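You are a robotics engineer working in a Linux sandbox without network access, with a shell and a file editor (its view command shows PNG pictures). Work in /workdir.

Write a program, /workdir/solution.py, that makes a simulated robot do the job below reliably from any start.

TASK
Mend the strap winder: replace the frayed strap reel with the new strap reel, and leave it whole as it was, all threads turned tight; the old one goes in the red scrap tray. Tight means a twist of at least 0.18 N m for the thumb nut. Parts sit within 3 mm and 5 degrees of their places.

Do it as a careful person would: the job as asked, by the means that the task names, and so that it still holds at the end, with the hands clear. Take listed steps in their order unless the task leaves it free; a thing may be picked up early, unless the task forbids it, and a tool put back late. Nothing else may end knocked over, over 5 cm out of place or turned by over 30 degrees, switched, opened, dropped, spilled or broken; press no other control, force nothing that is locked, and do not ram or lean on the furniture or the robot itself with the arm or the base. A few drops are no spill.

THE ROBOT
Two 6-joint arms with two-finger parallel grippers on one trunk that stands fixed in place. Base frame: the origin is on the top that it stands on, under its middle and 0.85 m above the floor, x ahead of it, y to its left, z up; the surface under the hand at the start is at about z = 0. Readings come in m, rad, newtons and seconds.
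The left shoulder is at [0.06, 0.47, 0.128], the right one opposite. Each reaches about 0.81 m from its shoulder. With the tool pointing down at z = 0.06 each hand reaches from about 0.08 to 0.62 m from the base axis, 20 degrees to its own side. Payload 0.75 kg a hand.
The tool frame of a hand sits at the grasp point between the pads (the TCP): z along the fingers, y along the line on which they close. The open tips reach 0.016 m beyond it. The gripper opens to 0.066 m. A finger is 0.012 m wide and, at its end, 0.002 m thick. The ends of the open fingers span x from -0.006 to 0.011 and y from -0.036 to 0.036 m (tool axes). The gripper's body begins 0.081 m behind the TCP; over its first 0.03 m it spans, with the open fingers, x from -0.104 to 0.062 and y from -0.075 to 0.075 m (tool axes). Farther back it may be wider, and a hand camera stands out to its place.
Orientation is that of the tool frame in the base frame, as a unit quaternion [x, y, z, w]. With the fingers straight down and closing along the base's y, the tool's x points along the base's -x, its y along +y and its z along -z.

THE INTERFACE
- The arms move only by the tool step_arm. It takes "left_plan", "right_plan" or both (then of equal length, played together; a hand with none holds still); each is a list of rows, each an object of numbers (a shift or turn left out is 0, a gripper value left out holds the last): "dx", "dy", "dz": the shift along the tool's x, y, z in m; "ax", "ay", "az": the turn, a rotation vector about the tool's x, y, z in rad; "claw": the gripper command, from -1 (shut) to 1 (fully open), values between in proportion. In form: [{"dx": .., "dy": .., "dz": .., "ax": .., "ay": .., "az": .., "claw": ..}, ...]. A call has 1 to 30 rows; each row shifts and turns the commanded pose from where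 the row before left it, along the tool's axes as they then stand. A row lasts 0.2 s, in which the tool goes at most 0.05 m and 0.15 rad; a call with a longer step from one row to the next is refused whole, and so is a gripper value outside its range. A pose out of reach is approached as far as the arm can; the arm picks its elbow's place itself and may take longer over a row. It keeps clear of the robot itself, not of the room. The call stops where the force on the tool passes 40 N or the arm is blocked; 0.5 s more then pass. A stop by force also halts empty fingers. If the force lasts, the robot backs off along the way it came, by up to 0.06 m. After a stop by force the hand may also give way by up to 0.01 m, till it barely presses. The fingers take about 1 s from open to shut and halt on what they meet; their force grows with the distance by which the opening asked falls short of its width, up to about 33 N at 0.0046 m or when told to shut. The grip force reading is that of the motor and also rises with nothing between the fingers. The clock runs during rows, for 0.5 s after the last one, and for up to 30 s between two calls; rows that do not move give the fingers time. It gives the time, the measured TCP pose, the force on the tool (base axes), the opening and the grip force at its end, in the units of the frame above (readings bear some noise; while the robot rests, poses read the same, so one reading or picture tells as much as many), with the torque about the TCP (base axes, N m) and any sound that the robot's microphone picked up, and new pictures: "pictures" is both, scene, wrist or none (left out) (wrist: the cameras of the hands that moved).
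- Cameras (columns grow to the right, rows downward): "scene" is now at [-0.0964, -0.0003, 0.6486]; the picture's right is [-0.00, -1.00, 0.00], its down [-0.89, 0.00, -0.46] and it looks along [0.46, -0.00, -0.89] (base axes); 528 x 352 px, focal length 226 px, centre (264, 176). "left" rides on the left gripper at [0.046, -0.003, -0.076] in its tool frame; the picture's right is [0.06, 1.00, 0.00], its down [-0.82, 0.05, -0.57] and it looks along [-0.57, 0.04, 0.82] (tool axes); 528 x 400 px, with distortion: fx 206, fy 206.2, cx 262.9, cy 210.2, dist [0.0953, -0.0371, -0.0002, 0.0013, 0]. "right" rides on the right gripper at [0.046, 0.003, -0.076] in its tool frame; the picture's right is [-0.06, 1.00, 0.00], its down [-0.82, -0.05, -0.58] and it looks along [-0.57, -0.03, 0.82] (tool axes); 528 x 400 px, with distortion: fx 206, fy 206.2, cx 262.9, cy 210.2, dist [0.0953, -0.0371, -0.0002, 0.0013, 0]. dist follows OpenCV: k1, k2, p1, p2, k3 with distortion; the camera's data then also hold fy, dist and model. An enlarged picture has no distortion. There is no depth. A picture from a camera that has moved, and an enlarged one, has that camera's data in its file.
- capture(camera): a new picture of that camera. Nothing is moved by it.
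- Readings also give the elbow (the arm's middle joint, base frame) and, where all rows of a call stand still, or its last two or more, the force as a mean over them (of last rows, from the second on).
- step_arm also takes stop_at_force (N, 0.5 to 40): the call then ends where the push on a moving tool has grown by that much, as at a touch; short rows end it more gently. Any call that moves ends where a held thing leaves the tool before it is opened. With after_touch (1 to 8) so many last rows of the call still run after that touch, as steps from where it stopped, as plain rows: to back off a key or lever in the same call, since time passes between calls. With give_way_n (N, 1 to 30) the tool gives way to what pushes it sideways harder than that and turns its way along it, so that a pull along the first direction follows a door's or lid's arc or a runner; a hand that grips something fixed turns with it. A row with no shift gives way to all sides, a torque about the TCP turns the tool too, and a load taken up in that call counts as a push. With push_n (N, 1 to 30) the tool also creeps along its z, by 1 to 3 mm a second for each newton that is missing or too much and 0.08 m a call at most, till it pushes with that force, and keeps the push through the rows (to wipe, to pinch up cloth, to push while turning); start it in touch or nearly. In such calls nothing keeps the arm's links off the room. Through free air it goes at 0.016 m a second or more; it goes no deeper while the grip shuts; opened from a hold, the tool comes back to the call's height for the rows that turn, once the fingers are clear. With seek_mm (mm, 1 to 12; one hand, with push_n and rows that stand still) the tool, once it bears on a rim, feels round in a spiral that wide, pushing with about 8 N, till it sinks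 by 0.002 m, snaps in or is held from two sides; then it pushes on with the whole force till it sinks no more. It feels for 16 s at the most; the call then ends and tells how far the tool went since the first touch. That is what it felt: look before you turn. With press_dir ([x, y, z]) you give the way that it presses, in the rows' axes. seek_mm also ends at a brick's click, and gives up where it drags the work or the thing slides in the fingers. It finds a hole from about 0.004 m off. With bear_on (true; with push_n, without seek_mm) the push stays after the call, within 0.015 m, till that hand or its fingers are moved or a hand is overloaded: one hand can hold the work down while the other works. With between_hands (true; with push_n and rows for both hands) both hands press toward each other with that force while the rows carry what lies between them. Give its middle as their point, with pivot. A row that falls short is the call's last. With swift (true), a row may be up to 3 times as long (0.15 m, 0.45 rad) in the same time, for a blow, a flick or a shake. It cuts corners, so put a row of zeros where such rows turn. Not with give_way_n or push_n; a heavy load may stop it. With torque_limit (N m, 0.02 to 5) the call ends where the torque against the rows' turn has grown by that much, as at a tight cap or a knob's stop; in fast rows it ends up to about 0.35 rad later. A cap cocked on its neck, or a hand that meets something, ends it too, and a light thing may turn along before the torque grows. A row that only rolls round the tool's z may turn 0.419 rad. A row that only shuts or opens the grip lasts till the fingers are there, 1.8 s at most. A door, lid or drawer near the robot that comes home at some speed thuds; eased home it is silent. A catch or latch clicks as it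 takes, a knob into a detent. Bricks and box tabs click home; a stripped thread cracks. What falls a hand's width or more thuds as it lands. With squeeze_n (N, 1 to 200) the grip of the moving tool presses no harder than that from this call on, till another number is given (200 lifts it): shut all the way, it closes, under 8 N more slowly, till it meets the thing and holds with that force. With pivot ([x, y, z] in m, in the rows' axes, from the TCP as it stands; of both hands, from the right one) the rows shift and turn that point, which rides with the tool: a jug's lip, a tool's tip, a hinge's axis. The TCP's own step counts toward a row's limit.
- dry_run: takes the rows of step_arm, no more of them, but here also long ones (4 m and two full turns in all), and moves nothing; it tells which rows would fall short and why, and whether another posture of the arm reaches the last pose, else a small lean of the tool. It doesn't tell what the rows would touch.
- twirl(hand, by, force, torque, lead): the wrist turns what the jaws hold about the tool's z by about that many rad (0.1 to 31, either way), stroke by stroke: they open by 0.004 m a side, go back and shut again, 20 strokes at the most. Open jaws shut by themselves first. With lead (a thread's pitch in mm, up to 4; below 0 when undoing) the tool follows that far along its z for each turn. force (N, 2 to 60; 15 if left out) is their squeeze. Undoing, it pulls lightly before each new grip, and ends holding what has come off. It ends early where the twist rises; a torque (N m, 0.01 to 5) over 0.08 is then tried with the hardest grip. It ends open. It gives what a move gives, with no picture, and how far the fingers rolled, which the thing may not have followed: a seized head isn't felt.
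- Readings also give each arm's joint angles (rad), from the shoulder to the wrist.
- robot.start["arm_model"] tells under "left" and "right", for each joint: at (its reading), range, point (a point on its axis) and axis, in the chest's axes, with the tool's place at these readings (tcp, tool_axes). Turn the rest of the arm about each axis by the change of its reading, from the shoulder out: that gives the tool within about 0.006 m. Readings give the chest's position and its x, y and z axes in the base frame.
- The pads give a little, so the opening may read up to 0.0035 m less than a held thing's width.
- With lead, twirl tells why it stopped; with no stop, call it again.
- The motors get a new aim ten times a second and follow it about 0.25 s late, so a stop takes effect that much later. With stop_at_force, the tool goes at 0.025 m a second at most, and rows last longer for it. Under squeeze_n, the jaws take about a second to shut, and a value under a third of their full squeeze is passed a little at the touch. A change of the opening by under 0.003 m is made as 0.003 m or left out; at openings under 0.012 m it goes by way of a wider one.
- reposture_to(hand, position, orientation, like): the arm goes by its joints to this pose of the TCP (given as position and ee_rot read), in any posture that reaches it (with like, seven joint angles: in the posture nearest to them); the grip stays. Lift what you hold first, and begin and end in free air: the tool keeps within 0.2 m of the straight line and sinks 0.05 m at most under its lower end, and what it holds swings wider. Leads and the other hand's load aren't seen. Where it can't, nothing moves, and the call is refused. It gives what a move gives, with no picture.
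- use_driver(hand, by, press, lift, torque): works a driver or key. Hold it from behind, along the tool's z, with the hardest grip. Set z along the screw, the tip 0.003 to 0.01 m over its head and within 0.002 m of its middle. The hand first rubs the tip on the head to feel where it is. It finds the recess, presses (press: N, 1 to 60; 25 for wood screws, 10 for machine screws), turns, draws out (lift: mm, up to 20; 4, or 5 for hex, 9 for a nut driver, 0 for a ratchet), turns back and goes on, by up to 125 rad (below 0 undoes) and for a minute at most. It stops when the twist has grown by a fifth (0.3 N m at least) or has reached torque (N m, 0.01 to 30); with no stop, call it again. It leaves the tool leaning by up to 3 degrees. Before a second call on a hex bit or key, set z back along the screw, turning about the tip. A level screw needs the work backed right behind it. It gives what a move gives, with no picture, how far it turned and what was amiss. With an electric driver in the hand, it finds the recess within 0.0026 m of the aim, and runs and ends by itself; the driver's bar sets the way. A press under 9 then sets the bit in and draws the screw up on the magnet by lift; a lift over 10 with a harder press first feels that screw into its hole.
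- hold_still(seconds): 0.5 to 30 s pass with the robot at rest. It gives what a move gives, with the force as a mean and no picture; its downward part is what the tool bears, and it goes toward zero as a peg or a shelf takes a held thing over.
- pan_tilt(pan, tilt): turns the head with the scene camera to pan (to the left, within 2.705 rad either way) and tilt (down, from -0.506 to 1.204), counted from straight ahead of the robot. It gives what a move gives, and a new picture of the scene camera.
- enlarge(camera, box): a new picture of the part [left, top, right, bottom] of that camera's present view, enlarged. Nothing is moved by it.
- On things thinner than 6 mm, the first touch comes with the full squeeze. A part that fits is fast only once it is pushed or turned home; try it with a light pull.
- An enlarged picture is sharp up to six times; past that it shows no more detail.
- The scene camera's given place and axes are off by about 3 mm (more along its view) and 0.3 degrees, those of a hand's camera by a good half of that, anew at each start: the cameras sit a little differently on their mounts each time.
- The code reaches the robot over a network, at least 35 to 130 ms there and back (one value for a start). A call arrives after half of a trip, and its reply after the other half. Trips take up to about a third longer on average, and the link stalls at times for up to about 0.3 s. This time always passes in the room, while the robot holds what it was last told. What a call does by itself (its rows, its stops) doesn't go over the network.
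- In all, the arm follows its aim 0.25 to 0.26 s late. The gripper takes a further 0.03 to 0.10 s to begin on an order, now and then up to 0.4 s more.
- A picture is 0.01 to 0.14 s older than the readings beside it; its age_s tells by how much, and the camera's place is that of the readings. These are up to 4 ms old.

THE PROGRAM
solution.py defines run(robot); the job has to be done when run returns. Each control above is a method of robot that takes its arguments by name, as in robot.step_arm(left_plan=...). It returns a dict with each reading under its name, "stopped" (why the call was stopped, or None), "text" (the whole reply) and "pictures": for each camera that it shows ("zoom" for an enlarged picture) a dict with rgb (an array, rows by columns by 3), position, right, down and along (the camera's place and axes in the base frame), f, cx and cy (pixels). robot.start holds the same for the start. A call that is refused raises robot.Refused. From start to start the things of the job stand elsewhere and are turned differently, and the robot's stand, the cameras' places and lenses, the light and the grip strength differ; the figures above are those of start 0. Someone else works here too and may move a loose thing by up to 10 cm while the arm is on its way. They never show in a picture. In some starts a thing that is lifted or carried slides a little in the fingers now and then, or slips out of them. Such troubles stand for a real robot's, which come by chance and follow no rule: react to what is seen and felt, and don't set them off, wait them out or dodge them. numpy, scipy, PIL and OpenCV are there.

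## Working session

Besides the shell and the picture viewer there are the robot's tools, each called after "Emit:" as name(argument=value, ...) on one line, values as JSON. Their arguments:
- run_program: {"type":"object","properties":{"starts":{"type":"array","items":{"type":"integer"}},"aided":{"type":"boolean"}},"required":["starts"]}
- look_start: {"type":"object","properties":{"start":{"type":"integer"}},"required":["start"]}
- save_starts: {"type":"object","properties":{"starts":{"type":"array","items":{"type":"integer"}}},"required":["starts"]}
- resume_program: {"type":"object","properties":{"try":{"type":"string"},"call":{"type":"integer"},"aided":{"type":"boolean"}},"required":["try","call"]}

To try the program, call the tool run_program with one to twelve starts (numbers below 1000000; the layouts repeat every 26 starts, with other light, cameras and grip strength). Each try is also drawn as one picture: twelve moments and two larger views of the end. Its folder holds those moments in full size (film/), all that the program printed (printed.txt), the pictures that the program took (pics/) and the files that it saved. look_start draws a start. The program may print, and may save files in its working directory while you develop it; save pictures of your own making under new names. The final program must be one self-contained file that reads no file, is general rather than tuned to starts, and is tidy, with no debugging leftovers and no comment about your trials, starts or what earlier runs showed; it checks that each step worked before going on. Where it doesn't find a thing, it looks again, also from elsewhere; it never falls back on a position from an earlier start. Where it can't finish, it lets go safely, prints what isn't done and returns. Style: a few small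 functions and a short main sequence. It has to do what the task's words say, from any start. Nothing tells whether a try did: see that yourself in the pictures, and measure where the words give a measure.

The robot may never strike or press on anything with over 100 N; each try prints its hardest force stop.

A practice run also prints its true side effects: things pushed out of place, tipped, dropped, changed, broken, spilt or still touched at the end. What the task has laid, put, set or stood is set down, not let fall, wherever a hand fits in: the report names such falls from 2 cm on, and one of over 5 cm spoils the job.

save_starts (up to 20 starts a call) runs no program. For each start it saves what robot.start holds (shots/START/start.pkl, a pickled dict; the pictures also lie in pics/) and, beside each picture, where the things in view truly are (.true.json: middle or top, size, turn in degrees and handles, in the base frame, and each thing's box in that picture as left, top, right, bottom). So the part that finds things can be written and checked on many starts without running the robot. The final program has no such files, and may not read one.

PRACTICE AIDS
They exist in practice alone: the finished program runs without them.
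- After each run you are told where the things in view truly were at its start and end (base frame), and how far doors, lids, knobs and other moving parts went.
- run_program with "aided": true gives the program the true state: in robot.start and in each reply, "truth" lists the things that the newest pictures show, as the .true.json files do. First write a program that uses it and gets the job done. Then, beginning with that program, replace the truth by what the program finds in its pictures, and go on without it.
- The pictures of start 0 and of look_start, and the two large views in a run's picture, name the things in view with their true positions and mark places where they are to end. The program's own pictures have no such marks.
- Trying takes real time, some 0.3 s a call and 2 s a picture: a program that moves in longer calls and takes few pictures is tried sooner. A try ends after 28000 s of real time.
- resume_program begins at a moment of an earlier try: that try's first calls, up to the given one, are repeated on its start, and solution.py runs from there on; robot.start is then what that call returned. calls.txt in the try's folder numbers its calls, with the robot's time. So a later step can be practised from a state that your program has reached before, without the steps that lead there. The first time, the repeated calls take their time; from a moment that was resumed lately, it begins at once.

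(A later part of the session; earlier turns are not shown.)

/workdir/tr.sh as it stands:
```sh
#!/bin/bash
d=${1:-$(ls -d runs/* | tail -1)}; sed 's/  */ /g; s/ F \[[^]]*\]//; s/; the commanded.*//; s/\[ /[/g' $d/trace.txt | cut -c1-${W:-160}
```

```bash
cd /workdir && cat src/1vision.py src/1wshapes.py; cat mk.sh res.py sc2.py e17.py devlog.py | head -150
```

```text
# ---------------------------------------------------------------- seeing

GREY = np.array([1.0, 1.0, 1.0]) / 3
RED = np.array([0.6, -0.6, 0.0])


class Outline:
    """Edge points with their tangents.

    sign: +1 brighter outside, -1 darker outside, 0 either; wall: the height of a side of the
    same colour below the edge, whose foot is what shows when that side faces the camera.
    """

    def __init__(self, points, tangents, sign, wall=0.0, tint=GREY):
        self.points, self.tangents, self.tint = points, tangents, tint
        self.signs, self.walls = sign + np.zeros(len(points)), wall + np.zeros(len(points))

    def __add__(self, other):
        return Outline(np.vstack([self.points, other.points]), np.vstack([self.tangents, other.tangents]),
                       np.r_[self.signs, other.signs], np.r_[self.walls, other.walls], self.tint)

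    def __getitem__(self, some):
        return Outline(self.points[some], self.tangents[some], self.signs[some], self.walls[some], self.tint)

    def facing(self, eye):
        """How squarely the side below each point faces the eye."""
        return ((eye - self.points) * np.cross(self.tangents, UP)).sum(1) / np.linalg.norm(eye - self.points, axis=1)

    def seen_from(self, eye, most=1000):
        points = self.points - np.outer(self.walls * (self.facing(eye) > 0), UP)
        return Outline(points, self.tangents, self.signs, tint=self.tint)[::1 + len(points) // most]


class Body:
    """A convex body; its outline is the hull of its corners as the eye sees them."""

    tint = GREY

    def __init__(self, points):
        self.points = points

    def seen_from(self, eye, most=1000):
        rays = (self.points - eye) @ Rotation.align_vectors([-eye], [UP])[0].as_matrix()
        hull = self.points[cv2.convexHull(np.float32(rays[:, :2] / rays[:, 2:]), returnPoints=False).ravel()]
        return lines(np.stack([hull, np.roll(hull, -1, 0)], 1).reshape(-1, 3), 4 if most > 100 else 1, 0)


def drum(radius, heights, count):
    return np.vstack([ring(radius, z, count, 0).points for z in heights])


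def ring(radius, z, count, sign, wall=0.0, lobes=0, ripple=0.0):
    angles = (np.arange(count)[:, None] + 0.5) * 2 * np.pi / count
    out = np.c_[np.cos(angles), np.sin(angles), np.zeros(count)]
    tangents = np.cross(UP, out) - out * np.sin(lobes * angles) * lobes * ripple / radius
    return Outline(out * (radius + ripple * np.cos(lobes * angles)) + UP * z, tangents, sign, wall)


def lines(ends, count, *style):
    """Straight edges between pairs of ends; the outside lies to the right of each, as the camera sees it."""
    starts, stops = ends[::2], ends[1::2]
    points = np.linspace(starts, stops, count, axis=1).reshape(-1, 3)
    return Outline(points, np.repeat((stops - starts) / np.linalg.norm(stops - starts, axis=1)[:, None], count, 0), *style)


def frame(x, y, corner, middle, count, *style):
    """The straight sides of a rectangle with half sizes x and y and rounded corners."""
    half = np.array([(x, corner - y, 0), (x, y - corner, 0), (x - corner, y, 0), (corner - x, y, 0)])
    return lines(np.vstack([half, -half]) + middle, count, *style)


class View:
    """A picture and the camera that took it."""

    def __init__(self, picture):
        self.rgb = picture['rgb'].astype(np.float32)
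        self.position = np.array(picture['position'], float)
        self.axes = Rotation.from_matrix(np.c_[picture['right'], picture['down'], picture['along']]).as_matrix()
        self.focal = np.array([picture['f'], picture.get('fy', picture['f'])])
        self.centre = np.array([picture['cx'], picture['cy']]) - 0.5
        self.dist = np.array(picture.get('dist', np.zeros(5)), float)
        self.clear = np.zeros(self.rgb.shape[:2], np.uint8)
        self.clear[3:-3, 3:-3] = 1
        self.smooth = gaussian_filter(self.rgb, (0.7, 0.7, 0))

    def project(self, points):
        local = (points - self.position) @ self.axes
        depth = np.maximum(local[..., 2], 1e-3)
        x, y = local[..., 0] / depth, local[..., 1] / depth
        r2 = np.minimum(x * x + y * y, 2.6)
        k1, k2, p1, p2 = self.dist[:4]
        gain = 1 + k1 * r2 + k2 * r2 * r2
        return np.stack([x * gain + 2 * p1 * x * y + p2 * (r2 + 2 * x * x),
                         y * gain + p1 * (r2 + 2 * y * y) + 2 * p2 * x * y], -1) * self.focal + self.centre

    def pixels_per_metre(self, point):
        return self.focal[0] / max((point - self.position) @ self.axes[:, 2], 0.05)

    def hide(self, points):
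        """Leaves out what lies behind the body with these corners."""
        hull = [cv2.convexHull(np.clip(self.project(points), -5000, 5000).astype(np.int32))]
        cv2.fillPoly(self.clear, hull, 0)
        cv2.polylines(self.clear, hull, True, 0, int(self.focal[0] / 30))

    def sample(self, image, pixels):
        column = np.clip(pixels[..., 0] + 0.5, 0, image.shape[1] - 1).astype(int)
        row = np.clip(pixels[..., 1] + 0.5, 0, image.shape[0] - 1).astype(int)
        return image[row, column]

    def trace(self, outline, position, axes):
        """Pixels of an outline and their outward normals; position may hold many candidates."""
        points = position[..., None, :] + outline.points @ axes.T
        pixels = self.project(points)
        along = self.project(points + 1e-3 * outline.tangents @ axes.T) - pixels
        along /= np.linalg.norm(along, axis=-1, keepdims=True) + 1e-9
        return pixels, along[..., ::-1] * [-1, 1]

    def edge_field(self, blur, tint):
        """For each pixel the direction of its edge, signed and unsigned, near length 1 where it is distinct."""
        down, right = np.gradient(gaussian_filter(np.log(self.rgb + 20), (blur, blur, 0)) * blur, axis=(0, 1))
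        signed = np.stack([right @ tint, down @ tint], -1)
        unsigned = np.stack([(right ** 2 - down ** 2).mean(2), (2 * right * down).mean(2)], -1)
        size = np.linalg.norm(signed, axis=-1, keepdims=True) + 1e-9
        power = (right ** 2 + down ** 2).mean(2, keepdims=True) + 1e-12
        field = np.dstack([signed / size * np.tanh(size / 0.08), unsigned / power * np.tanh(np.sqrt(power) / 0.05)])
        return field * self.clear[..., None]

    def edges(self, outline, pixels, normals, reach):
        """Offset along each normal to the likeliest edge, and that edge's contrast."""
        steps = np.arange(-reach - 1, reach + 1.01, 0.5)
        spots = pixels[:, None] + steps[:, None] * normals[:, None]
        profile = np.stack([map_coordinates(self.smooth[..., c], [spots[..., 1], spots[..., 0]], order=1, mode='nearest')
                            for c in range(3)], -1)
        slope = profile[:, 2:] - profile[:, :-2]
        signs = outline.signs[:, None]
        slope = np.where(signs == 0, np.sqrt((slope ** 2).mean(2)), signs * (slope @ outline.tint))
        low, mid, high, steps = slope[:, :-2], slope[:, 1:-1], slope[:, 2:], steps[2:-2]
        contrast = np.where((mid >= low) & (mid > high), mid, 0) / (profile[:, 2:-2].mean(2) + 20)
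        best = np.argmax(np.sqrt(np.maximum(contrast, 0)) * np.exp(-(steps / reach) ** 2 / 2), axis=1)
        low, mid, high, contrast = (a[np.arange(len(best)), best] for a in (low, mid, high, contrast))
        return steps[best] + 0.25 * (low - high) / np.minimum(low - 2 * mid + high, -1e-6), contrast


class Match:
    """A fitted pose; quality is the share of the visible outline that lies on edges."""

    def __init__(self, position, axes, quality, seen):
        self.position, self.axes, self.quality, self.seen = position, axes, quality, seen

    @property
    def merit(self):
        return self.quality * min(1.0, self.seen / 0.6)

    def __lt__(self, other):
        return self.merit < other.merit

    def __bool__(self):
        return bool(self.quality > 0.65 and self.seen > 0.25)


def refine(view, outline, position, axes, shift, tilt, yaw, reach):
    """Fits a pose to the edges within reach (m); shift, tilt and yaw are how far it may well be off."""
    outline = outline.seen_from((view.position - position) @ axes)
    spread = np.r_[shift, tilt, tilt, yaw] + 1e-7
    pose = lambda x: (position + x[:3] * spread[:3], axes @ turn(x[3:] * spread[3:]))
    scale = view.pixels_per_metre(position)
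    slop = max(1.0, 0.0007 * scale)
    x = np.zeros(6)
    for pixel_reach in np.geomspace(max(reach * scale, 3 * slop), 2 * slop, 5):
        pixels, normals = view.trace(outline, *pose(x))
        offset, contrast = view.edges(outline, pixels, normals, pixel_reach)
        seen = view.sample(view.clear, pixels) > 0
        weight = seen * np.clip(contrast / 0.04, 0, 1)
        found = pixels + offset[:, None] * normals

        def errors(x):
            place, rot = pose(x)
            return ((view.project(place + outline.points @ rot.T) - found) * normals).sum(1)

        bound = pixel_reach / 4
        x = least_squares(lambda x: np.r_[errors(x) * weight, 0.5 * x], x, loss='cauchy', f_scale=bound, max_nfev=15).x
    strayed = np.linalg.norm(x[:3] * spread[:3]) > 0.025
    fits = seen & (contrast > 0.02) & (np.abs(errors(x)) < slop) & ~strayed
    return Match(*pose(x), fits.sum() / max(seen.sum(), 1), seen.mean())


def candidates(view, outline, positions, turns, step, count):
    """The best few distinct poses out of a grid of positions, step apart, and a list of turns.

    Each turn is raised so that the outline's lowest point stays where it is in the first.
    """
    field = view.edge_field(max(1.0, 0.5 * step * view.pixels_per_metre(positions.mean(0))), outline.tint)
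    lowest = np.array([(outline.points @ axes[2]).min() for axes in turns])
    lifts, scores = np.outer(lowest[0] - lowest, UP), np.zeros((len(turns), len(positions)))
    for k, axes in enumerate(turns):
        seen = outline.seen_from((view.position - positions.mean(0) - lifts[k]) @ axes, most=70)
        for first in range(0, len(positions), 4000):
            pixels, normals = view.trace(seen, positions[first:first + 4000] + lifts[k], axes)
            edge, nx, ny = view.sample(field, pixels), normals[..., 0], normals[..., 1]
            scores[k, first:first + 4000] = np.where(
                seen.signs == 0, edge[..., 2] * (nx * nx - ny * ny) + edge[..., 3] * 2 * nx * ny,
                seen.signs * (edge[..., 0] * nx + edge[..., 1] * ny)).mean(1)
    best = []
    for _ in range(count):
        k, i = np.unravel_index(scores.argmax(), scores.shape)
        best.append((positions[i] + lifts[k], turns[k]))
        alike = np.array(turns)[:, :, 2] @ turns[k][:, 2] > 0.9
        scores[np.ix_(alike, np.linalg.norm(positions - positions[i], axis=1) < 2.5 * step)] = -1
    return best


def grid(centre, spans, step):
    steps = step, step, max(step, spans[2] / 3.001)
    ticks = [np.arange(-int(span / step), int(span / step) + 1) * step for span, step in zip(spans, steps)]
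    return centre + np.stack(np.meshgrid(*ticks), -1).reshape(-1, 3)


def leans(tilt):
    """Turns that spread the vertical evenly over a cone this wide."""
    angles = np.arccos(1 - np.arange(0.0, 1.0001 - np.cos(tilt), 0.007))
    return [turn(yawed(2.4 * k)[0] * angle) for k, angle in enumerate(angles)]


def search(view, outline, position, axes, spans, step, yaws=(0.0,), tilt=0.0, count=4):
    """The best match within spans (m) of a position and tilt (rad) of the axes, near one of the yaws."""
    turns = [lean @ axes @ yawed(yaw) for lean in leans(tilt) for yaw in yaws]
    poses = candidates(view, outline, grid(position, spans, step), turns, step, count)
    spread = np.minimum(spans, 0.005), min(tilt, 0.1), 0.1 if len(yaws) > 1 else 0.0
    matches, chance = [refine(view, outline, *pose, *spread, 1.2 * step) for pose in poses], np.random.default_rng(0)

    def jostled(match):
        pose = match.position + chance.normal(0, 0.003, 3), turn(chance.normal(0, 0.05, 3)) @ match.axes
        return refine(view, outline, *pose, *spread, 1.2 * step)

    while len(matches) > 8:            # out of many, the better half gets further tries
        better = sorted(matches)[len(matches) // 2:]
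        matches = [max([match] + [jostled(match) for _ in range(1 + 30 // len(better))]) for match in better]
    return max(matches)


# ---------------------------------------------------------------- the things and their shapes (m)

BOARD_TOP = 0.009
BOARD = np.array([[-0.163, -0.309], [0.103, 0.271]])    # its corners, from the winder's stud
STUD_TIP, TRAY_FLOOR = 0.0715, 0.004                    # above the board
PITCH, THREAD = 0.00125, 0.007                          # the nut's rise in one turn, and in all



class Reel:
    """The outline of a reel from any side; contrast is 1 where its strap is brighter than all around."""

    tint = GREY
    disc, hub = Body(drum(0.045, (0.002, 0.022), 32)), Body(drum(0.016, (0.022, 0.036), 14))
    flange = Body(drum(0.0297, (0.0, 0.002), 20))
    stripes = ring(0.045, 0.006, 64, 1) + ring(0.045, 0.008, 64, -1) + ring(0.045, 0.016, 64, 1) + ring(0.045, 0.018, 64, -1)
    points = np.vstack([disc.points, hub.points])

    def __init__(self, contrast):
        self.top = (ring(0.045, 0.022, 72, -contrast, 0.022) + ring(0.016, 0.036, 28, contrast, 0.014)
                    + ring(0.0056, 0.036, 14, 1))

    def seen_from(self, eye, most=1000):
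        height = eye[2] / np.linalg.norm(eye)
        if height > 0.5:
            return self.top.seen_from(eye, most)
        hub = self.hub.seen_from(eye, most)
        if eye[2] < 0.022:             # the disc hides all of the hub that does not stand out beyond its rim
            rays = eye - hub.points
            hub = hub[np.linalg.norm((hub.points + rays * (0.022 - hub.points[:, 2:]) / rays[:, 2:])[:, :2], axis=1) > 0.046]
        outline = self.disc.seen_from(eye, most) + hub
        if height < -0.15:
            outline += self.flange.seen_from(eye, most)
        return outline + self.stripes[self.stripes.facing(eye) > 0.5] if most > 100 else outline


NEW_REEL, OLD_REEL = Reel(1), Reel(0)
NUT = ring(0.01615, 0.018, 72, 0, 0.016, lobes=12, ripple=0.00055) + ring(0.0042, 0.018, 20, 1)
OVERTURNED_NUT = (ring(0.01615, 0.015, 72, 0, 0.015, lobes=12, ripple=0.00055) + ring(0.0042, 0.018, 20, 1)
                  + ring(0.008, 0.018, 40, 0))
LYING_NUT = Body(drum(0.0164, (-0.0075, 0.0075), 16)[:, ::-1] + UP * 0.016)
COVER = frame(0.056, 0.075, 0.008, (0, -0.019, 0.010), 24, -1) + ring(0.0057, 0.022, 12, 1)
CLOSED_CASE = frame(0.056, 0.075, 0.008, (0, -0.019, 0.046), 24, -1)
OPEN_CASE = (frame(0.056, 0.075, 0.008, (0, -0.019, 0.042), 20, -1)
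             + frame(0.052, 0.071, 0.005, (0, -0.019, 0.042), 20, 1))
TRAY = frame(0.0615, 0.069, 0.012, (0, 0, 0.022), 20, -1, 0.022, RED)

# In the tool's frame: the edges of an open fingertip, and the bulk of a finger that is shut.
TIP = np.array([(0.0113, 0.0436, 0.0), (0.0089, 0.035, 0.0144), (0.0077, 0.033, 0.016),
                (0.0006, 0.033, 0.016), (-0.0018, 0.033, 0.0136), (-0.0053, 0.033, -0.008)])
FINGERTIPS = lines(np.vstack([TIP, TIP[::-1] * [1, -1, 1]]), 10, 1)
< truncated lines 292-365 >
...Ec/3hR64UeuFEcAAAAAAAAAAGVdlChHP664UeuFHrhHP94UeuFHrhRHAAAAAAAAAABlXZQoRz/FWbPQfIS2Rz/U3tKIznA7Rz/Puy/sVtXQZV2UKEc/0jBVMmF8HEc/xX2/SH/Lkkc/0gxJul41P2VdlChHP9XyEtdzGPxHP7a7mMfigkFHP9MkdFOO801lXZQoRz/V2X9itq59Rz+3MY/FBIFvRz/I4hllK9PDZWWMBGF4aXOUXZQoXZQoRwAAAAAAAAAARwAAAAAAAAAAR7/wAAAAAAAAZV2UKEc/6bItDlYEGUc/4xJul41P30cAAAAAAAAAAGVdlChHAAAAAAAAAABHAAAAAAAAAABHAAAAAAAAAABlXZQoRz/psi0OVgQZRz/jEm6XjU/fRwAAAAAAAAAAZV2UKEe/4sspXp4bCUc/6VJUYKpkw0e/xc+qzZ6D5GVdlChHP+mz0HyEtd1HP+MP+XJHRTlHv2BiTdLxqfxlXZQoRz+PIS13MY/FR7+RgqmTC+DfRz/v/YraufVaZWWMBnNsaWRlc5RdlCiJiYmJiYmJZYwDdGNwlF2UKEc/1cKPXCj1w0c/t5prULDyfEc/uXJHRTjvNWWMCXRvb2xfYXhlc5RdlChdlChHv+//Lkjopx5HP3LXcxj8UEhHP42yLQ5WBBllXZQoRz90EgW8AaNuRz/v/lyR0U48Rz+RaHKwIMScZV2UKEe/jX2/SH/Lkkc/kYKpkwvg30e/7/5ckdFOPGVldYwFcmlnaHSUfZQoaC5dlChHP+ZLsa86FM9HP7UtyxRl6JJHAAAAAAAAAABHP/dzoUzsQd1HP0EKE384xUNHP/nTRYzSCvpHP+YmgJ1JUYNlaDBdlChdlChHwAhvRJEpiJBHQAhvRJEpiJBlXZQoR7/9CtA9mpVCRz/zjDTBqKxcZV2UKEcAAAAAAAAAAEcAAAAAAAAAAGVdlChHP6HfuTibUgBHQAjagElme19lXZQoR8AIb0SRKYiQR0AIb0SRKYiQZV2UKEe//VJUYKpkw0dAAZfG+9Jz1mVdlChHwAhvRJEpiJBHQAhvRJEpiJBlZWg5XZQoXZQoRz+uuFHrhR64R7/eFHrhR64UR7+ok3S8an76ZV2UKEc/rrhR64UeuEe/3hR64UeuFEcAAAAAAAAAAGVdlChHP664UeuFHrhHv94UeuFHrhRHAAAAAAAAAABlXZQoRz+/3ztkWhysR7/an752yLQ5Rz/S0ojOcDr7ZV2UKEc/0ckdFOO800e/0mmtQsPJ70c/0xqfvnbItGVdlChHP9awIMSbpeNHv8ybpeNT989HP9NATqSowVVlXZQoRz/WlEZzgdfcR7/MyYXwb2lERz/JFocrAgxKZWVoQl2UKF2UKEcAAAAAAAAAAEcAAAAAAAAAAEc/8AAAAAAAAGVdlChHv+SIznA6+39HP+iKcd5prUNHAAAAAAAAAABlXZQoRwAAAAAAAAAARwAAAAAAAAAARwAAAAAAAAAAZV2UKEe/5IjOcDr7f0c/6Ipx3mmtQ0cAAAAAAAAAAGVdlChHP+iIznA6+39HP+SH/LkjopxHP5bVz6rNnoRlXZQoR7/kiaAnUlRhRz/oinHeaa1DRz9DqSowVTJhZV2UKEe/kOVgQYk3TEe/ip++dsi0OUe/7/5ckdFOPGVlaEtdlCiJiYmJiYmJZWhNXZQoRz/We7L+xW1dR7/M8NhE0BOpRz+54bCJoCdSZWhPXZQoXZQoR7/v/y5I6KceR79uT3Zf2K2sRz+QE6kqMFUyZV2UKEe/b/Lkjopx3kc/7/8uSOinHke/ip++dsi0OWVdlChHv5ATqSowVTJHv4qfvnbItDlHv+/+XJHRTjxlZXV1dX2UKIwEbGVmdJ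R9lCiMBm9mZnNldJSMFm51bXB5Ll9jb3JlLm11bHRpYXJyYXmUjAxfcmVjb25zdHJ1Y3SUk5SMBW51bXB5lIwHbmRhcnJheZSTlEsAhZRDAWKUh5RSlChLAUsDhZRofIwFZHR5cGWUk5SMAmY4lImIh5RSlChLA4wBPJROTk5K/////0r/////SwB0lGKJQxgAAAAAAAAAAAAAAAAAAAAAAAAAAAAAAACUdJRijARza2V3lGh7aH5LAIWUaICHlFKUKEsBSwNLA4aUaIiJQ0gAAAAAAADwPwAAAAAAAAAAAAAAAAAAAAAAAAAAAAAAAAAAAAAAAPA/AAAAAAAAAAAAAAAAAAAAAAAAAAAAAAAAAAAAAAAA8D+UdJRijAVtb3VudJRoe2h+SwCFlGiAh5RSlChLAUsDhZRoiIlDGPbxo3KkAFe/dpRQ28VtXL97teyw7VxrP5R0lGKMCmxvYWRfc2hpZnSUaHtofksAhZRogIeUUpQoSwFLA4WUaIiJQxgAAAAAAAAAAAAAAAAAAAAAAAAAAAAAAACUdJRijAlsb2FkX3R1cm6UaHtofksAhZRogIeUUpQoSwFLA0sDhpRoiIlDSAAAAAAAAPC/AAAAAAAAAAAAAAAAAAAAAAAAAAAAAAAAAAAAAAAA8D8AAAAAAAAAAAAAAAAAAAAAAAAAAAAAAAAAAAAAAADwv5R0lGKMDXJlYWRfcG9zaXRpb26UaHtofksAhZRogIeUUpQoSwFLA4WUaIiJQxh4CyQofozJPzvfT42XbtY/VOOlm8Qg0D+UdJRijAlyZWFkX2F4ZXOUaHtofksAhZRogIeUUpQoSwFLA0sDhpRoiIlDSJ0qpR6s/+8/50ncFruccL9bk2HnVVOAPwdZfmRMJ3C/UxectyH/778OctHh6bOMv5MP+ZOxcIA/EisNNiOjjD99yphj7/7vv5R0lGKMBmFuZ2xlc5Roe2h+SwCFlGiAh5RSlChLAUsGhZRoiIlDMBBYObTIduY/jZduEoPA4r9eukkMAisAQHsUrkfhenQ/dZMYBFYO+z/wp8ZLN4kDwJR0lGKMA2dhcJRHP7DlYEGJN0yMBXR3aXN0lEc/lHrhR64Ue4wDYWltlGh7aH5LAIWUaICHlFKUKEsBSwaFlGiIiUMw+MJkqmBU5j/fT42XbhLjv9NNYhBYOQBAOrTIdr6fej9KDAIrhxb7P8UgsHJokQPAlHSUYowEbG9hZJRdlHWMBXJpZ2h0lH2UKGh4aHtofksAhZRogIeUUpQoSwFLA4WUaIiJQxgAUMOfr9I9v7C4tb+mBHQ/IO5F7FkNbL+UdJRiaI1oe2h+SwCFlGiAh5RSlChLAUsDSwOGlGiIiUNI/Pu+CPr17z/aZRwEDlqXvycLM+CWd6a/NgZxtj2/mD/a33nYufnvP3dQnYmMg58/8vNfPzIXpj/Fcxh51kegvxiJlJ459O8/lHSUYmiUaHtofksAhZRogIeUUpQoSwFLA4WUaIiJQxhv8ndS4OZgPzjCGFHzkA4/KF/NDrkDcb+UdJRiaJtoe2h+SwCFlGiAh5RSlChLAUsDhZRoiIlDGLkHIoTaU10/ZKCBT38cPD/fZhWUldujP5R0lGJoomh7aH5LAIWUaICHlFKUKEsBSwNLA4aUaIiJQ0iyMWBh2//vv5cX+17zw3e/VIh5Ei5hUj+VPp2GacR3v5yqF4nc/+8/2CXsyfSGOb/ppKYLn1dSv8Q3LNsM9Dm/a2l2hf7/77+UdJRiaKloe2h+SwCFlGiAh5RSlChLAUsDhZRoiIlDGFfsL7snD9M/j+TyH9Jvv7/l8h/Sb1/TP5R0lGJosGh7aH5LAIWUaICHlFKUKEsBSwNLA4aUaIiJQ0j+ScqvhfXvvwbCF91r6ZA/D/8F5553qL9/+oGVnamPP2J50KT4/O8/sdabiF7nlj/bH78UuaWoP08wLh4yHpY/yucLy5b077+UdJRiaLdoe2h+SwCFlGiAh5RSlChLAUsGhZRoiIlDMBKDwMqhRe4/6SYxCKwc0j8/NV66SQzuP3npJjEIrKw/4XoUrkfh/j8xCKwcWmTvP5R0lGJovkc/sMspXp4bCWi/Rz+uuFHrhR64aMBoe2h+SwCFlGiAh5RSlChLAUsGhZRoiIlDMCoYldQJaO4/jZduEoPA0j9s5/up8dLtP3E9CtejcK0/tvP91Hjp/j+F61G4HoXvP5R0lGJox12UdYwGd2luZGVylH2UKIwEcm9vbZRoe2h+SwCFlGiAh5RSlChLAUsChZRoiIlDEOxRuB6F67E/YhBYObTItj+UdJRijAZtaWRkbGWUR7+TdLxqfvnbjAV3aWR0aJRHAAAAAAAAAACMBHNlYXSURwAAAAAAAAAAjAVzbGFudJRHAAAAAAAAAA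CMCHBvc2l0aW9ulGh7aH5LAIWUaICHlFKUKEsBSwOFlGiIiUMY2YqIeFXm0z+wCDRnl+6tv0/VYIyXboI/lHSUYowEYXhlc5Roe2h+SwCFlGiAh5RSlChLAUsDSwOGlGiIiUNIqJa3sL7/7z+0Tx14qimAvwAAAAAAAAAAtE8deKopgD+olrewvv/vPwAAAAAAAAAAAAAAAAAAAAAAAAAAAAAAAAAAAAAAAPA/lHSUYowEbG9zdJSJjAdvdXRsaW5llIwJT1BFTl9DQVNFlHWMBHRyYXmUfZQoagQBAABoe2h+SwCFlGiAh5RSlChLAUsChZRoiIlDEFTjpZvEILA/7FG4HoXrsT+UdJRiagsBAABHAAAAAAAAAABqDAEAAEcAAAAAAAAAAGoNAQAARwAAAAAAAAAAag4BAABHAAAAAAAAAABqDwEAAGh7aH5LAIWUaICHlFKUKEsBSwOFlGiIiUMYjlPj7bj91T8zc5Mo9/6+P9uOv4yXboI/lHSUYmoWAQAAaHtofksAhZRogIeUUpQoSwFLA0sDhpRoiIlDSBG78jfz/+8/eK5Pa9OZbL8AAAAAAAAAAHiuT2vTmWw/EbvyN/P/7z8AAAAAAAAAAAAAAAAAAAAAAAAAAAAAAAAAAAAAAADwP5R0lGJqHQEAAIlqHgEAAIwEVFJBWZR1jAVjb3ZlcpR9lChqBAEAAGh7aH5LAIWUaICHlFKUKEsBSwKFlGiIiUMQeekmMQisrD8zMzMzMzOzP5R0lGJqCwEAAEe/k3S8an7522oMAQAARz+mBBiTdLxqag0BAABHP6Jul41P3ztqDgEAAEc/49cKPXCj12oPAQAAaHtofksAhZRogIeUUpQoSwFLA4WUaIiJQxiDMfGAnPrFP1O39YPWBb+/nFusz8UMgT+UdJRiahYBAABoe2h+SwCFlGiAh5RSlChLAUsDSwOGlGiIiUNIw0XTzuP/7z99eMDxHCJ1v2HcOLUm40A/NwIcen4fdT+wEPaYzP/vP0NTBbyoZXM/31t12QGwQb8kFjY5zmJzv4TmtDTo/+8/lHSUYmodAQAAiWoeAQAAjAVDT1ZFUpR1jAhvbGRfcmVlbJR9lChqBAEAAGh7aH5LAIWUaICHlFKUKEsBSwKFlGiIiUMQqvHSTWIQqD+q8dJNYhCoP5R0lGJqCwEAAEcAAAAAAAAAAGoMAQAARz+fvnbItDlYag0BAABHP3BiTdLxqfxqDgEAAEc/49cKPXCj12oPAQAAaHtofksAhZRogIeUUpQoSwFLA4WUaIiJQxicjL3kDCXRP8R9V/a9q6O/elpUYDEfuT+UdJRiahYBAABoe2h+SwCFlGiAh5RSlChLAUsDSwOGlGiIiUNIXZgRHPf+7z++pvboawuFv3tjD1rx1Ii/mKX0BxCshD/G7YY4qv7vP6GEG71tp46/FpzcZYskiT+MThGORWaOP3u/W+R6/u8/lHSUYmodAQAAiGoeAQAAjAhPTERfUkVFTJR1jAhuZXdfcmVlbJR9lChqBAEAAGh7aH5LAIWUaICHlFKUKEsBSwKFlGiIiUMQqvHSTWIQqD+q8dJNYhCoP5R0lGJqCwEAAEcAAAAAAAAAAGoMAQAARz+fvnbItDlYag0BAABHP3BiTdLxqfxqDgEAAEc/49cKPXCj12oPAQAAaHtofksAhZRogIeUUpQoSwFLA4WUaIiJQxhQwCm2wj/QPzTR4ffFyNG/EjSxjJdugj+UdJRiahYBAABoe2h+SwCFlGiAh5RSlChLAUsDSwOGlGiIiUNIAAAAAAAA8D+iTflKDixkPUJ5LJtlDnY9pqz4Sg4sZL0AAAAAAADwP5BdYKofMo29Ep4sm2UOdr2cVmCqHzKNPQAAAAAAAPA/lHSUYmodAQAAiWoeAQAAjAhORVdfUkVFTJR1jANudXSUfZQoagQBAABoe2h+SwCFlGiAh5RSlChLAUsChZRoiIlDEJqZmZmZmZk/mpmZmZmZqT+UdJRiagsBAABHAAAAAAAAAABqDAEAAEc/oKPXCj1wpGoNAQAARz+tsi0OVgQZag4BAABHAAAAAAAAAABqDwEAAGh7aH5LAIWUaICHlFKUKEsBSwOFlGiIiUMYxPWPtILc1T+sbJNKE2fNv/TQZOwoBIE/lHSUYmoWAQAAaHtofksAhZRogIeUUpQoSwFLA0sDhpRoiIlDSHqLtjK5/+8/+uA/I9HLgL940VeV9LdAv13HLxvczIA/fXy8bqj/7z+cypZPg35wP9rDU6l5RT8/S5sHUsKCcL/6rSu57v/vP5R0lGJqHQEAAIlqHgEAAIwDTlVUlHV1fZQojAhwb3NpdGlvbpRoe2h+SwCFlGiAh5RSlChLAUsDhZRohYwCZjiUiYiHlFKUKEsDaIlOTk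5K/////0r/////SwB0lGKJQxhn1edqK/a3vwAAAAAAAACASFD8GHPX5D+UdJRijAVyaWdodJRoe2h+SwCFlGiAh5RSlChLAUsDhZRqkQEAAIlDGC1DHOviNjq/AAAAAAAA8L8AAAAAAAAAAJR0lGKMBGRvd26UaHtofksAhZRogIeUUpQoSwFLA4WUapEBAACJQxiHp1fKMsTrv2EyVTAqqTM/xty1hHzQ37+UdJRijAVhbG9uZ5Roe2h+SwCFlGiAh5RSlChLAUsDhZRqkQEAAIlDGMbctYR80N8/LUMc6+I2Kr+Hp1fKMsTrv5R0lGKMAWaUR0BqeZmZmZmajAJjeJRHQHCAAAAAAACMAmN5lEdAZgAAAAAAAIwFYWdlX3OURz+keuFHrhR7dYeULg=='
_CALL=95
_HAND='right'
def _truth(robot,name):
    robot.capture(camera='scene'); t=_S['truth'].get(name); return t and (np.array(t['centre'])*1000, t['yaw'], t['tilt'])
def run(robot):
    b=_restore(robot,_BLOB,_CALL)
    for H in (b.left,b.right): H.take(robot.start); H.aim=H.angles.copy()
    H=getattr(b,_HAND); ok=attempt(b,pick,H,b.old_reel); _say('RESULT',ok,_truth(robot,'frayed strap reel'))


# ---- development logging
import pickle as _pk, traceback as _tb, inspect as _ins
from PIL import Image as _Im, ImageDraw as _Dr
np.set_printoptions(precision=1, suppress=True, linewidth=200)
_T = []; _PICS = []; _S = {'t': 0, 'n': 0, 'truth': {}, 'depth': 0}
def _say(*a): _T.append(f"{_S['n']:4d} {_S['t']:6.1f} " + '  ' * _S['depth'] + ' '.join(str(x) for x in a))
class _Log:
    def __init__(self, robot):
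        self._r = robot; self.start = robot.start; self.Refused = robot.Refused; self.log = []
        self._add('start', {}, robot.start)
    def _add(self, name, kw, r):
        d = {k: v for k, v in r.items() if k != 'pictures'}
        d['pictures'] = {c: {a: b for a, b in p.items() if a != 'rgb'} for c, p in r.get('pictures', {}).items()}
        self.log.append((name, kw, d)); _S['t'] = r.get('t', _S['t']); _S['n'] = len(self.log) - 1 + _S.get('base', 0); _S['last'] = r if 't' in r else _S.get('last')
        if r.get('truth'): _S['truth'] = {t['name']: t for t in r['truth']}
        if r.get('stopped'): _say('STOP', r['stopped'][:150])
        extra = [l for l in r['text'].split('\n') if l and not l.startswith(('left', 'right', 'chest', 'head', 't:', 'stopped', 'stops so far'))]
        if extra and name == 'step_arm': _say('TEXT', extra)
    def __getattr__(self, name):
        f = getattr(self._r, name)
        def g(**kw):
            r = f(**kw); self._add(name, kw, r); return r
        return g
_NAMES = {id(v): k for k, v in list(globals().items()) if isinstance(v, (Outline, Body, Reel))}
_TRUE = {'OVERTURNED_NUT': ('thumb nut', .009), 'LYING_NUT': ('thumb nut', .017), 'NUT': ('thumb nut', .009), 'NEW_REEL': ('new strap reel', .018), 'OLD_REEL': ('frayed strap reel', .018), 'COVER': ('winder cover', .011),
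         'OPEN_CASE': ('winder case', .036), 'CLOSED_CASE': ('winder case', .036), 'TRAY': ('scrap tray', .011)}
_search = search
def search(view, outline, position, axes, *a, **k):
    m = _search(view, outline, position, axes, *a, **k); name = _NAMES.get(id(outline), '?'); who = [f.function for f in _ins.stack(0)[1:6] if f.function not in ('search', 'seek', '<dictcomp>')][0]
    t = _S['truth'].get(_TRUE.get(name, ('',))[0]); tt = ''
    if t: tt = f"true {(np.array(t['centre']) - [0, -.019 * ('CASE' in name or name == 'COVER'), _TRUE[name][1]]) * 1000} y{t['yaw']} t{t['tilt']}"
    _say('see', who, name, f'q{m.quality:.2f} s{m.seen:.2f}', 'at', m.position * 1000, 'd', (m.position - position) * 1000, 'rot', np.degrees(rotvec(m.axes @ axes.T)), tt, '' if m else 'FAIL')
    im = 255 * (view.rgb / 255) ** .8; im[view.clear == 0] = im[view.clear == 0] * .8 + [0, 0, 30]; im = im.astype(np.uint8).copy()
    o = outline.seen_from((view.position - m.position) @ m.axes)
    for u in view.project(m.position + o.points @ m.axes.T):
        if np.all(np.abs(u) < 1e4): cv2.circle(im, (int(round(u[0] * 16)), int(round(u[1] * 16))), 14, (255, 0, 255) if m else (255, 255, 0), -1, cv2.LINE_AA, 4)
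    cv2.putText(im, f"{_S['n']} {who} {name} {m.quality:.2f}", (4, 14), 0, .5, (0, 255, 255), 1, cv2.LINE_AA)
    _PICS.append((_S['n'], name, who, cv2.imencode('.jpg', im[..., ::-1])[1].tobytes()))
    _S.setdefault('searches', []).append((_S['n'], name, who, view.position, view.axes, position, axes, a, k, m.position, m.axes, m.quality, m.seen, t))
    _S.setdefault('views', {})[_S['n'], who] = (cv2.imencode('.png', view.rgb.astype(np.uint8))[1].tobytes(), view.position, view.axes, view.focal, view.centre, view.dist, cv2.imencode('.png', view.clear)[1].tobytes())
    return m
def _snap(b):
    out = {}
    for k, v in vars(b).items():
        if isinstance(v, (Hand, Thing)):
            out[k] = {a: x.copy() if isinstance(x, np.ndarray) else x for a, x in vars(v).items() if isinstance(x, (np.ndarray, bool, float, int))}
            if isinstance(v, Hand): out[k]['load'] = [n for n, t in vars(b).items() if t is v.load and t is not None]
            else: out[k]['outline'] = _NAMES.get(id(v.posture.outline))
    return out
def _restore(robot, blob, call):
    import base64
    start, snap, ov = _pk.loads(base64.b64decode(blob))
    robot.start.setdefault('arm_model', start['arm_model']); robot.start['chest position'] = start['chest position']
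    for k, v in start.items(): robot.start.setdefault(k, v)
    _S['base'] = call; b = Bench(robot)
    for k, d in snap.items():
        for a, x in d.items():
            if a == 'load': x = getattr(b, x[0]) if x else None
            if a == 'outline':
                t = getattr(b, k); t.posture = ([q for q in t.postures if q.outline is globals()[x]] or [t.posture])[0]; t.posture.outline = globals()[x]
            if a in ('outline', 'yaws', 'keyed', 'grip', 'room', 'width', 'seat', 'middle', 'slant'): continue
            setattr(getattr(b, k), a, x)
    ov['rgb'] = np.zeros((352, 528, 3)); b.overview = View(ov)
    return b
def _wrap(name):
    f = globals()[name]
    def g(*a, **k):
        _say(name, *[x.name if isinstance(x, Thing) else x.side if isinstance(x, Hand) else x * 1000 if isinstance(x, np.ndarray) and x.shape == (3,) else x if isinstance(x, (int, float)) else '' for x in a])
        if _S['depth'] == 0 and 'bench' in _S: _S.setdefault('snaps', {})[_S['n']] = _snap(_S['bench'])
        _S['depth'] += 1
        try:
            r = f(*a, **k)
            if isinstance(r, (float, np.floating)): _say('->', round(r * 1000, 1))
            return r
        finally: _S['depth'] -= 1
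    g.__name__ = name; globals()[name] = g
for _n in 'survey set_upright pinch_rim lay_down find_again tip_over pull_off find calibrate pick carry lower let_go set_down slip_over_stud fit unscrew take_off_nut take_off_cover scrap_old_reel fit_new_reel fit_cover fit_and_tighten_nut withdraw tighten run_down put_aside put_in_tray confirm_seated'.split():
    if _n in globals(): _wrap(_n)
_move = Hand.move
def _m(self, position, axes, *a, **k):
    try: _move(self, position, axes, *a, **k)
    finally: _say('mv', self.side[0], position * 1000, 'err', (self.position - position) * 1000, np.degrees(rotvec(self.axes @ axes.T)), 'F', np.array(_S['last'][self.side + '_ft_force']), 'gap', self.gap)
Hand.move = _m
_roll = Hand.roll
def _r(self, angle, *a, **k):
    q = self.angles[5]; _roll(self, angle, *a, **k); _say('roll', round(angle, 3), 'went', round(self.angles[5] - q, 3), 'Mz', self.twist, 'at', self.position * 1000, 'F', np.array(_S['last'][self.side + '_ft_force']), 'gap', self.gap)
Hand.roll = _r
_touch = Hand.touch
def _t(self, *a, **k):
    _touch(self, *a, **k); _say('touch', 'r', a, 'at', self.position * 1000, 'load', self.load_pose[0] * 1000, 'F', np.array(_S['last'][self.side + '_ft_force']))
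Hand.touch = _t
_shut = Hand.shut
def _s(self, *a, **k):
    _shut(self, *a, **k); _say('shut', self.gap, _S['last'][self.side + '_grip_force'], 'Mz', self.twist, 'at', self.position * 1000)
Hand.shut = _s
_init = Bench.__init__
def _i(self, robot): _init(self, robot); _S['bench'] = self
Bench.__init__ = _i
_print = print
def print(*a, **k):
    _say('PRINT', *a); _print(*a, **k)
_run = run
def run(robot):
    L = _Log(robot)
    try: _run(L)
    except Exception:
        _T.append(_tb.format_exc()); print(_tb.format_exc()[-400:])
    finally:
        _pk.dump((L.log, _PICS, _S.get('searches'), _S.get('views')), open('log.pkl', 'wb')); open('trace.txt', 'w').write('\n'.join(_T) + '\n')
        if 'bench' in _S: _S.setdefault('snaps', {})[_S['n']] = _snap(_S['bench'])
        _pk.dump(_S.get('snaps'), open('snaps.pkl', 'wb'))
```

Emit:
resume_program(try="029_start102", call=95)

```text
start 102: the program ran to its end; ended at 237 s after 36 calls; force stops 0; side effects: winder reel old is still touched; picture: runs/033_start102/film.png
truly, at the start (base frame, m): new strap reel middle [0.254, -0.282, 0.027], turned 152.0 degrees; winder cover middle [0.313, -0.08, 0.056], turned -90.0 degrees; thumb nut middle [0.313, -0.061, 0.076], turned -90.0 degrees; red scrap tray top [0.345, 0.12, 0.013], turned -90.0 degrees; stain spray trigger middle [0.453, 0.103, 0.183], turned to -0.0 degrees (shut 0.0, open 18.0); stain spray middle [0.485, 0.108, 0.118], turned -170.0 degrees; scrap tray middle [0.345, 0.12, 0.02], turned -90.0 degrees; rechargeable battery middle [0.448, -0.21, 0.025], turned -90.0 degrees; rechargeable battery middle [0.448, -0.27, 0.025], turned -90.0 degrees; rechargeable battery middle [0.46, -0.24, 0.025], turned -90.0 degrees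; rechargeable battery middle [0.46, -0.18, 0.025], turned -90.0 degrees; winder case middle [0.313, -0.08, 0.045], turned -90.0 degrees; sprayer trigger button middle [0.58, -0.088, 0.21], slid to -0.0 (shut 0.0, open 0.004); sprayer pump handle middle [0.58, -0.03, 0.241], slid to 0.0 (shut 0.0, open 0.09); grater drum middle [0.33, -0.48, 0.135], turned to 0.0 degrees (shut 0.0, open 360.0); winder board middle [0.283, -0.08, 0.012], turned -90.0 degrees
truly, at the end (base frame, m): new strap reel middle [0.254, -0.282, 0.027], turned 152.0 degrees; winder cover middle [0.174, -0.144, 0.02], turned -89.0 degrees; frayed strap reel middle [0.155, -0.001, 0.027], turned -72.0 degrees; red scrap tray top [0.345, 0.12, 0.013], turned -90.0 degrees; winder board middle [0.283, -0.08, 0.012], turned -90.0 degrees; winder case middle [0.312, -0.08, 0.045], turned -90.0 degrees; scrap tray middle [0.345, 0.12, 0.02], turned -90.0 degrees; strap winder leaflet middle [0.424, 0.428, 0.133], turned -90.0 degrees; scrubbing brush middle [0.22, 0.52, 0.019], turned -70.0 degrees; stain spray trigger middle [0.453, 0.103, 0.183], turned to -0.0 degrees (shut 0.0, open 18.0); rechargeable battery middle [0.46, -0.18, 0.025], turned -90.0 degrees; stain spray middle [0.485, 0.108, 0.118], turned -170.0 degrees; rechargeable battery middle [0.448, -0.21, 0.025], turned -90.0 degrees; rechargeable battery middle [0.46, -0.24, 0.025], turned -90.0 degrees; water pitcher middle [0.236, 0.69, 0.085], turned -125.0 degrees; rechargeable battery middle [0.448, -0.27, 0.025], turned -90.0 degrees
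truly, parts that move: stain spray trigger turns from 0 (shut) to 18 (open) degrees: -0 at the start, -0 to -0 on the way, -0 at the end; sprayer trigger button slides from 0 (shut) to 4 (open) mm: -0 at the start, -0 to -0 on the way, -0 at the end; sprayer pump handle slides from 0 (shut) to 90 (open) mm: 0 at the start, 0 to 0 on the way, 0 at the end; grater drum turns from 0 (shut) to 360 (open) degrees: 0 at the start, 0 to 0 on the way, 0 at the end
```

```bash
cd /workdir && ./tr.sh | cut -c1-200 | head -80; sed -n 58,123p src/1wshapes.py
```

```text
 0 162.0 STOP stopped in row 4 (right hand): the held thing left the tool
 0 162.0 pick right frayed reel
 0 162.0 find_again right frayed reel
 97 164.9 mv r [267.9 -38.4 200. ] err [1.2 -2.6 -5.4] [0.1 -0.1 0.1] gap 0.0656
 98 164.9 see look_down OLD_REEL q0.47 s1.00 at [296. -49.4 70.6] d [28.2 -11. 35.6] rot [-35.1 -20.2 -1. ] FAIL
 98 164.9 see look_down OLD_REEL q0.88 s1.00 at [313.5 -48.5 56.8] d [45.6 -10.1 11.8] rot [87.6 19.3 6.1] 
 98 164.9 set_upright right frayed reel
 100 182.1 mv r [313.5 -48.5 200. ] err [0.9 0.4 4.7] [0.4 -0.1 -0.4] gap 0.0656
 101 182.1 see look_down OLD_REEL q0.46 s1.00 at [299.3 -97. 50.2] d [-14.2 -48.5 15.2] rot [-36.8 6.1 1.7] FAIL
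 101 182.1 see look_down OLD_REEL q0.93 s1.00 at [313.9 -48.4 55.5] d [0.3 0.1 10.5] rot [86.8 24.7 0.8] 
 101 182.1 pinch_rim right frayed reel
 103 199.1 mv r [310.7 -37.6 197.6] err [-1.9 2. -0. ] [-0.4 -0. 0.1] gap 0.0456
 104 199.1 see pinch_rim OLD_REEL q0.92 s1.00 at [314.4 -48.7 55.7] d [0.5 -0.3 0.2] rot [-0.3 -0.1 -0.2] 
 105 201.1 mv r [311.1 -37.3 147.7] err [0.1 -0.6 -0.5] [-0.1 0. 0.2] gap 0.0456
 106 201.1 see pinch_rim OLD_REEL q0.91 s1.00 at [313.7 -47.4 55.7] d [-0.7 1.2 -0. ] rot [0.4 0.1 -0.2] 
 107 202.5 mv r [310.5 -36.3 127.8] err [0.1 -0.2 -1. ] [0.6 0. -0.2] gap 0.0456
 108 202.5 see pinch_rim OLD_REEL q0.90 s1.00 at [314.3 -47.8 55.7] d [0.6 -0.4 0. ] rot [-0.5 -0.1 -0.3] 
 109 204.5 mv r [311. -36.3 97.7] err [-0.3 2.6 2.2] [0.7 -0.1 -0.1] gap 0.0456
 110 205.5 mv r [311. -35.9 99.9] err [0.3 -1.3 -2. ] [-1.2 -0.1 0.1] gap 0.0456
 111 206.5 mv r [311. -36.3 97.7] err [-0.1 -0.5 0. ] [-0.4 -0.1 -0. ] gap 0.0456
 112 207.7 shut 0.0217 30.2 Mz 0.0 at [311.2 -36.2 97.7]
 112 207.7 lay_down right
 113 210.2 mv r [311.2 -36.2 200. ] err [-0.5 -0.9 -3.4] [-0.3 0.1 0.3] gap 0.0216
 114 212.2 mv r [180.5 -4.5 200. ] err [-2.3 0.3 -3.2] [-0.5 -0.3 0.1] gap 0.0216
 115 214.9 mv r [180.5 -4.5 209. ] err [1.7 0.9 1.1] [0.3 -0.1 -0.3] gap 0.0216
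 116 217.7 mv r [180.5 -4.5 99. ] err [0.3 -0.6 3.2] [0.2 0. 0.3] gap 0.0216
 117 220.6 touch r () at [179.5 -4. 79. ] load [165.4 14.4 42. ]
 117 220.6 let_go right
 119 223.6 mv r [197.3 -28.1 102.4] err [-0.3 -1.3 -2.9] [-0.3 0.1 -0.2] gap 0.0506
 120 225.3 mv r [196.9 -29.4 200. ] err [2.3 -2. -0.6] [-0.2 0.3 0.1] gap 0.0506
 120 225.3 find_again right frayed reel
 122 229.3 mv r [180.5 -4.5 200. ] err [-2.1 2. -0. ] [0. -0.1 -0. ] gap 0.0656
 123 229.3 see look_down OLD_REEL q0.94 s1.00 at [151.4 -2.5 9.5] d [-29.1 2. -25.5] rot [-0.9 0.2 -0. ] 
 124 231.4 mv r [151.4 -2.5 137. ] err [1.4 1.2 -6.3] [-0.4 -0.2 -0. ] gap 0.0656
 125 231.4 see sight OLD_REEL q0.99 s1.00 at [151.7 -0.7 10.2] d [0.3 1.8 0.6] rot [0.2 -0.2 0. ] 
 127 234.2 mv r [154.1 0.1 74.2] err [-1.2 -1.8 1.4] [-0.1 0.1 -0.3] gap 0.0526
 128 234.2 see sight OLD_REEL q1.00 s0.88 at [152.2 0.7 10. ] d [0.5 1.4 -0.2] rot [-0.2 -0.2 0. ] 
 129 236.2 mv r [154.4 1.4 50. ] err [0.5 1.5 0.6] [0.2 -0. -0.1] gap 0.0526
 130 237.4 shut 0.03 29.6 Mz -0.01 at [155.4 2.5 49.8]
 131 237.4 RESULT True None
class Posture:
    """One way in which a thing may lie.

    yaws: the turns (degrees) to try in a match; keyed: whether its turn matters; grip: the height
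    of its handle's middle; doubt: what is taken off the quality of its matches, as other things look alike.
    """

    def __init__(self, outline, yaws=(0,), keyed=False, grip=0.0, doubt=0.0):
        self.outline, self.yaws, self.keyed, self.grip, self.doubt = outline, np.radians(yaws), keyed, grip, doubt

    def search(self, view, position, axes, spans, step, tilt, wide=False):
        yaws = np.union1d(self.yaws, np.radians(range(-30, 31, 10))) if wide and self.keyed else self.yaws
        match = search(view, self.outline, position, axes, spans, step, yaws, tilt, 8 if wide else 4)
        match.quality -= max(self.doubt, 0.1 * wide)
        return match


class Rolling(Posture):
    """The posture of a reel, which may also have rolled onto its edge or over onto its hub."""

    def search(self, view, position, axes, spans, step, tilt, wide=False):
        match = super().search(view, position, axes, spans, step, tilt, wide)
        if not wide or match.merit > 0.8:
            return match
        tumbled = search(view, self.outline, at_height(position, BOARD_TOP + 0.036), DOWN, (*spans[:2], 0.003), 0.004,
                         tilt=2.4 if tilt else 0.03, count=150 if tilt else 8)
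        tumbled.quality -= 0.16
        return max(match, tumbled)


class Thing:
    """A thing of the job; its origin is at its foot, on its bore.

    room: half its footprint, with what the fingers need; middle: y of that footprint's middle;
    width: its width between the fingers; seat: the height of its foot over the board when it is
    fitted; slant: how far it may lie tilted after a fall.
    """

    def __init__(self, name, postures, room, middle=0.0, width=0.0, seat=0.0, slant=0.0):
        self.name, self.postures, self.room, self.middle = name, postures, np.array(room), middle
        self.width, self.seat, self.slant = width, seat, slant
        self.posture, self.position, self.axes, self.lost = postures[0], None, np.eye(3), False

    def seek(self, view, position, axes, *how, **options):
        """Looks for it in one posture after another and takes over the first that fits; tells whether one did."""
        for posture in self.postures:
            match = posture.search(view, position, axes, *how, **options)
            if match:
                self.posture, self.position, self.lost = posture, match.position, False
                self.axes = match.axes if self.slant else level(match.axes)
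                return True
        return False

    @property
    def tumbled(self):
        return isinstance(self.posture, Rolling) and self.axes[2, 2] < 0.68

    def facing(self, heading, axes):
        """Its axes when seen with these; of a round thing's only the tilt counts, so it takes this heading."""
        return axes if self.posture.keyed else turn(np.cross(heading[:, 2], axes[:, 2])) @ heading

    def bulk(self, position, axes):
        edge = self.posture.outline.points
        return position + np.vstack([edge, edge * [1, 1, 0]]) @ axes.T
```

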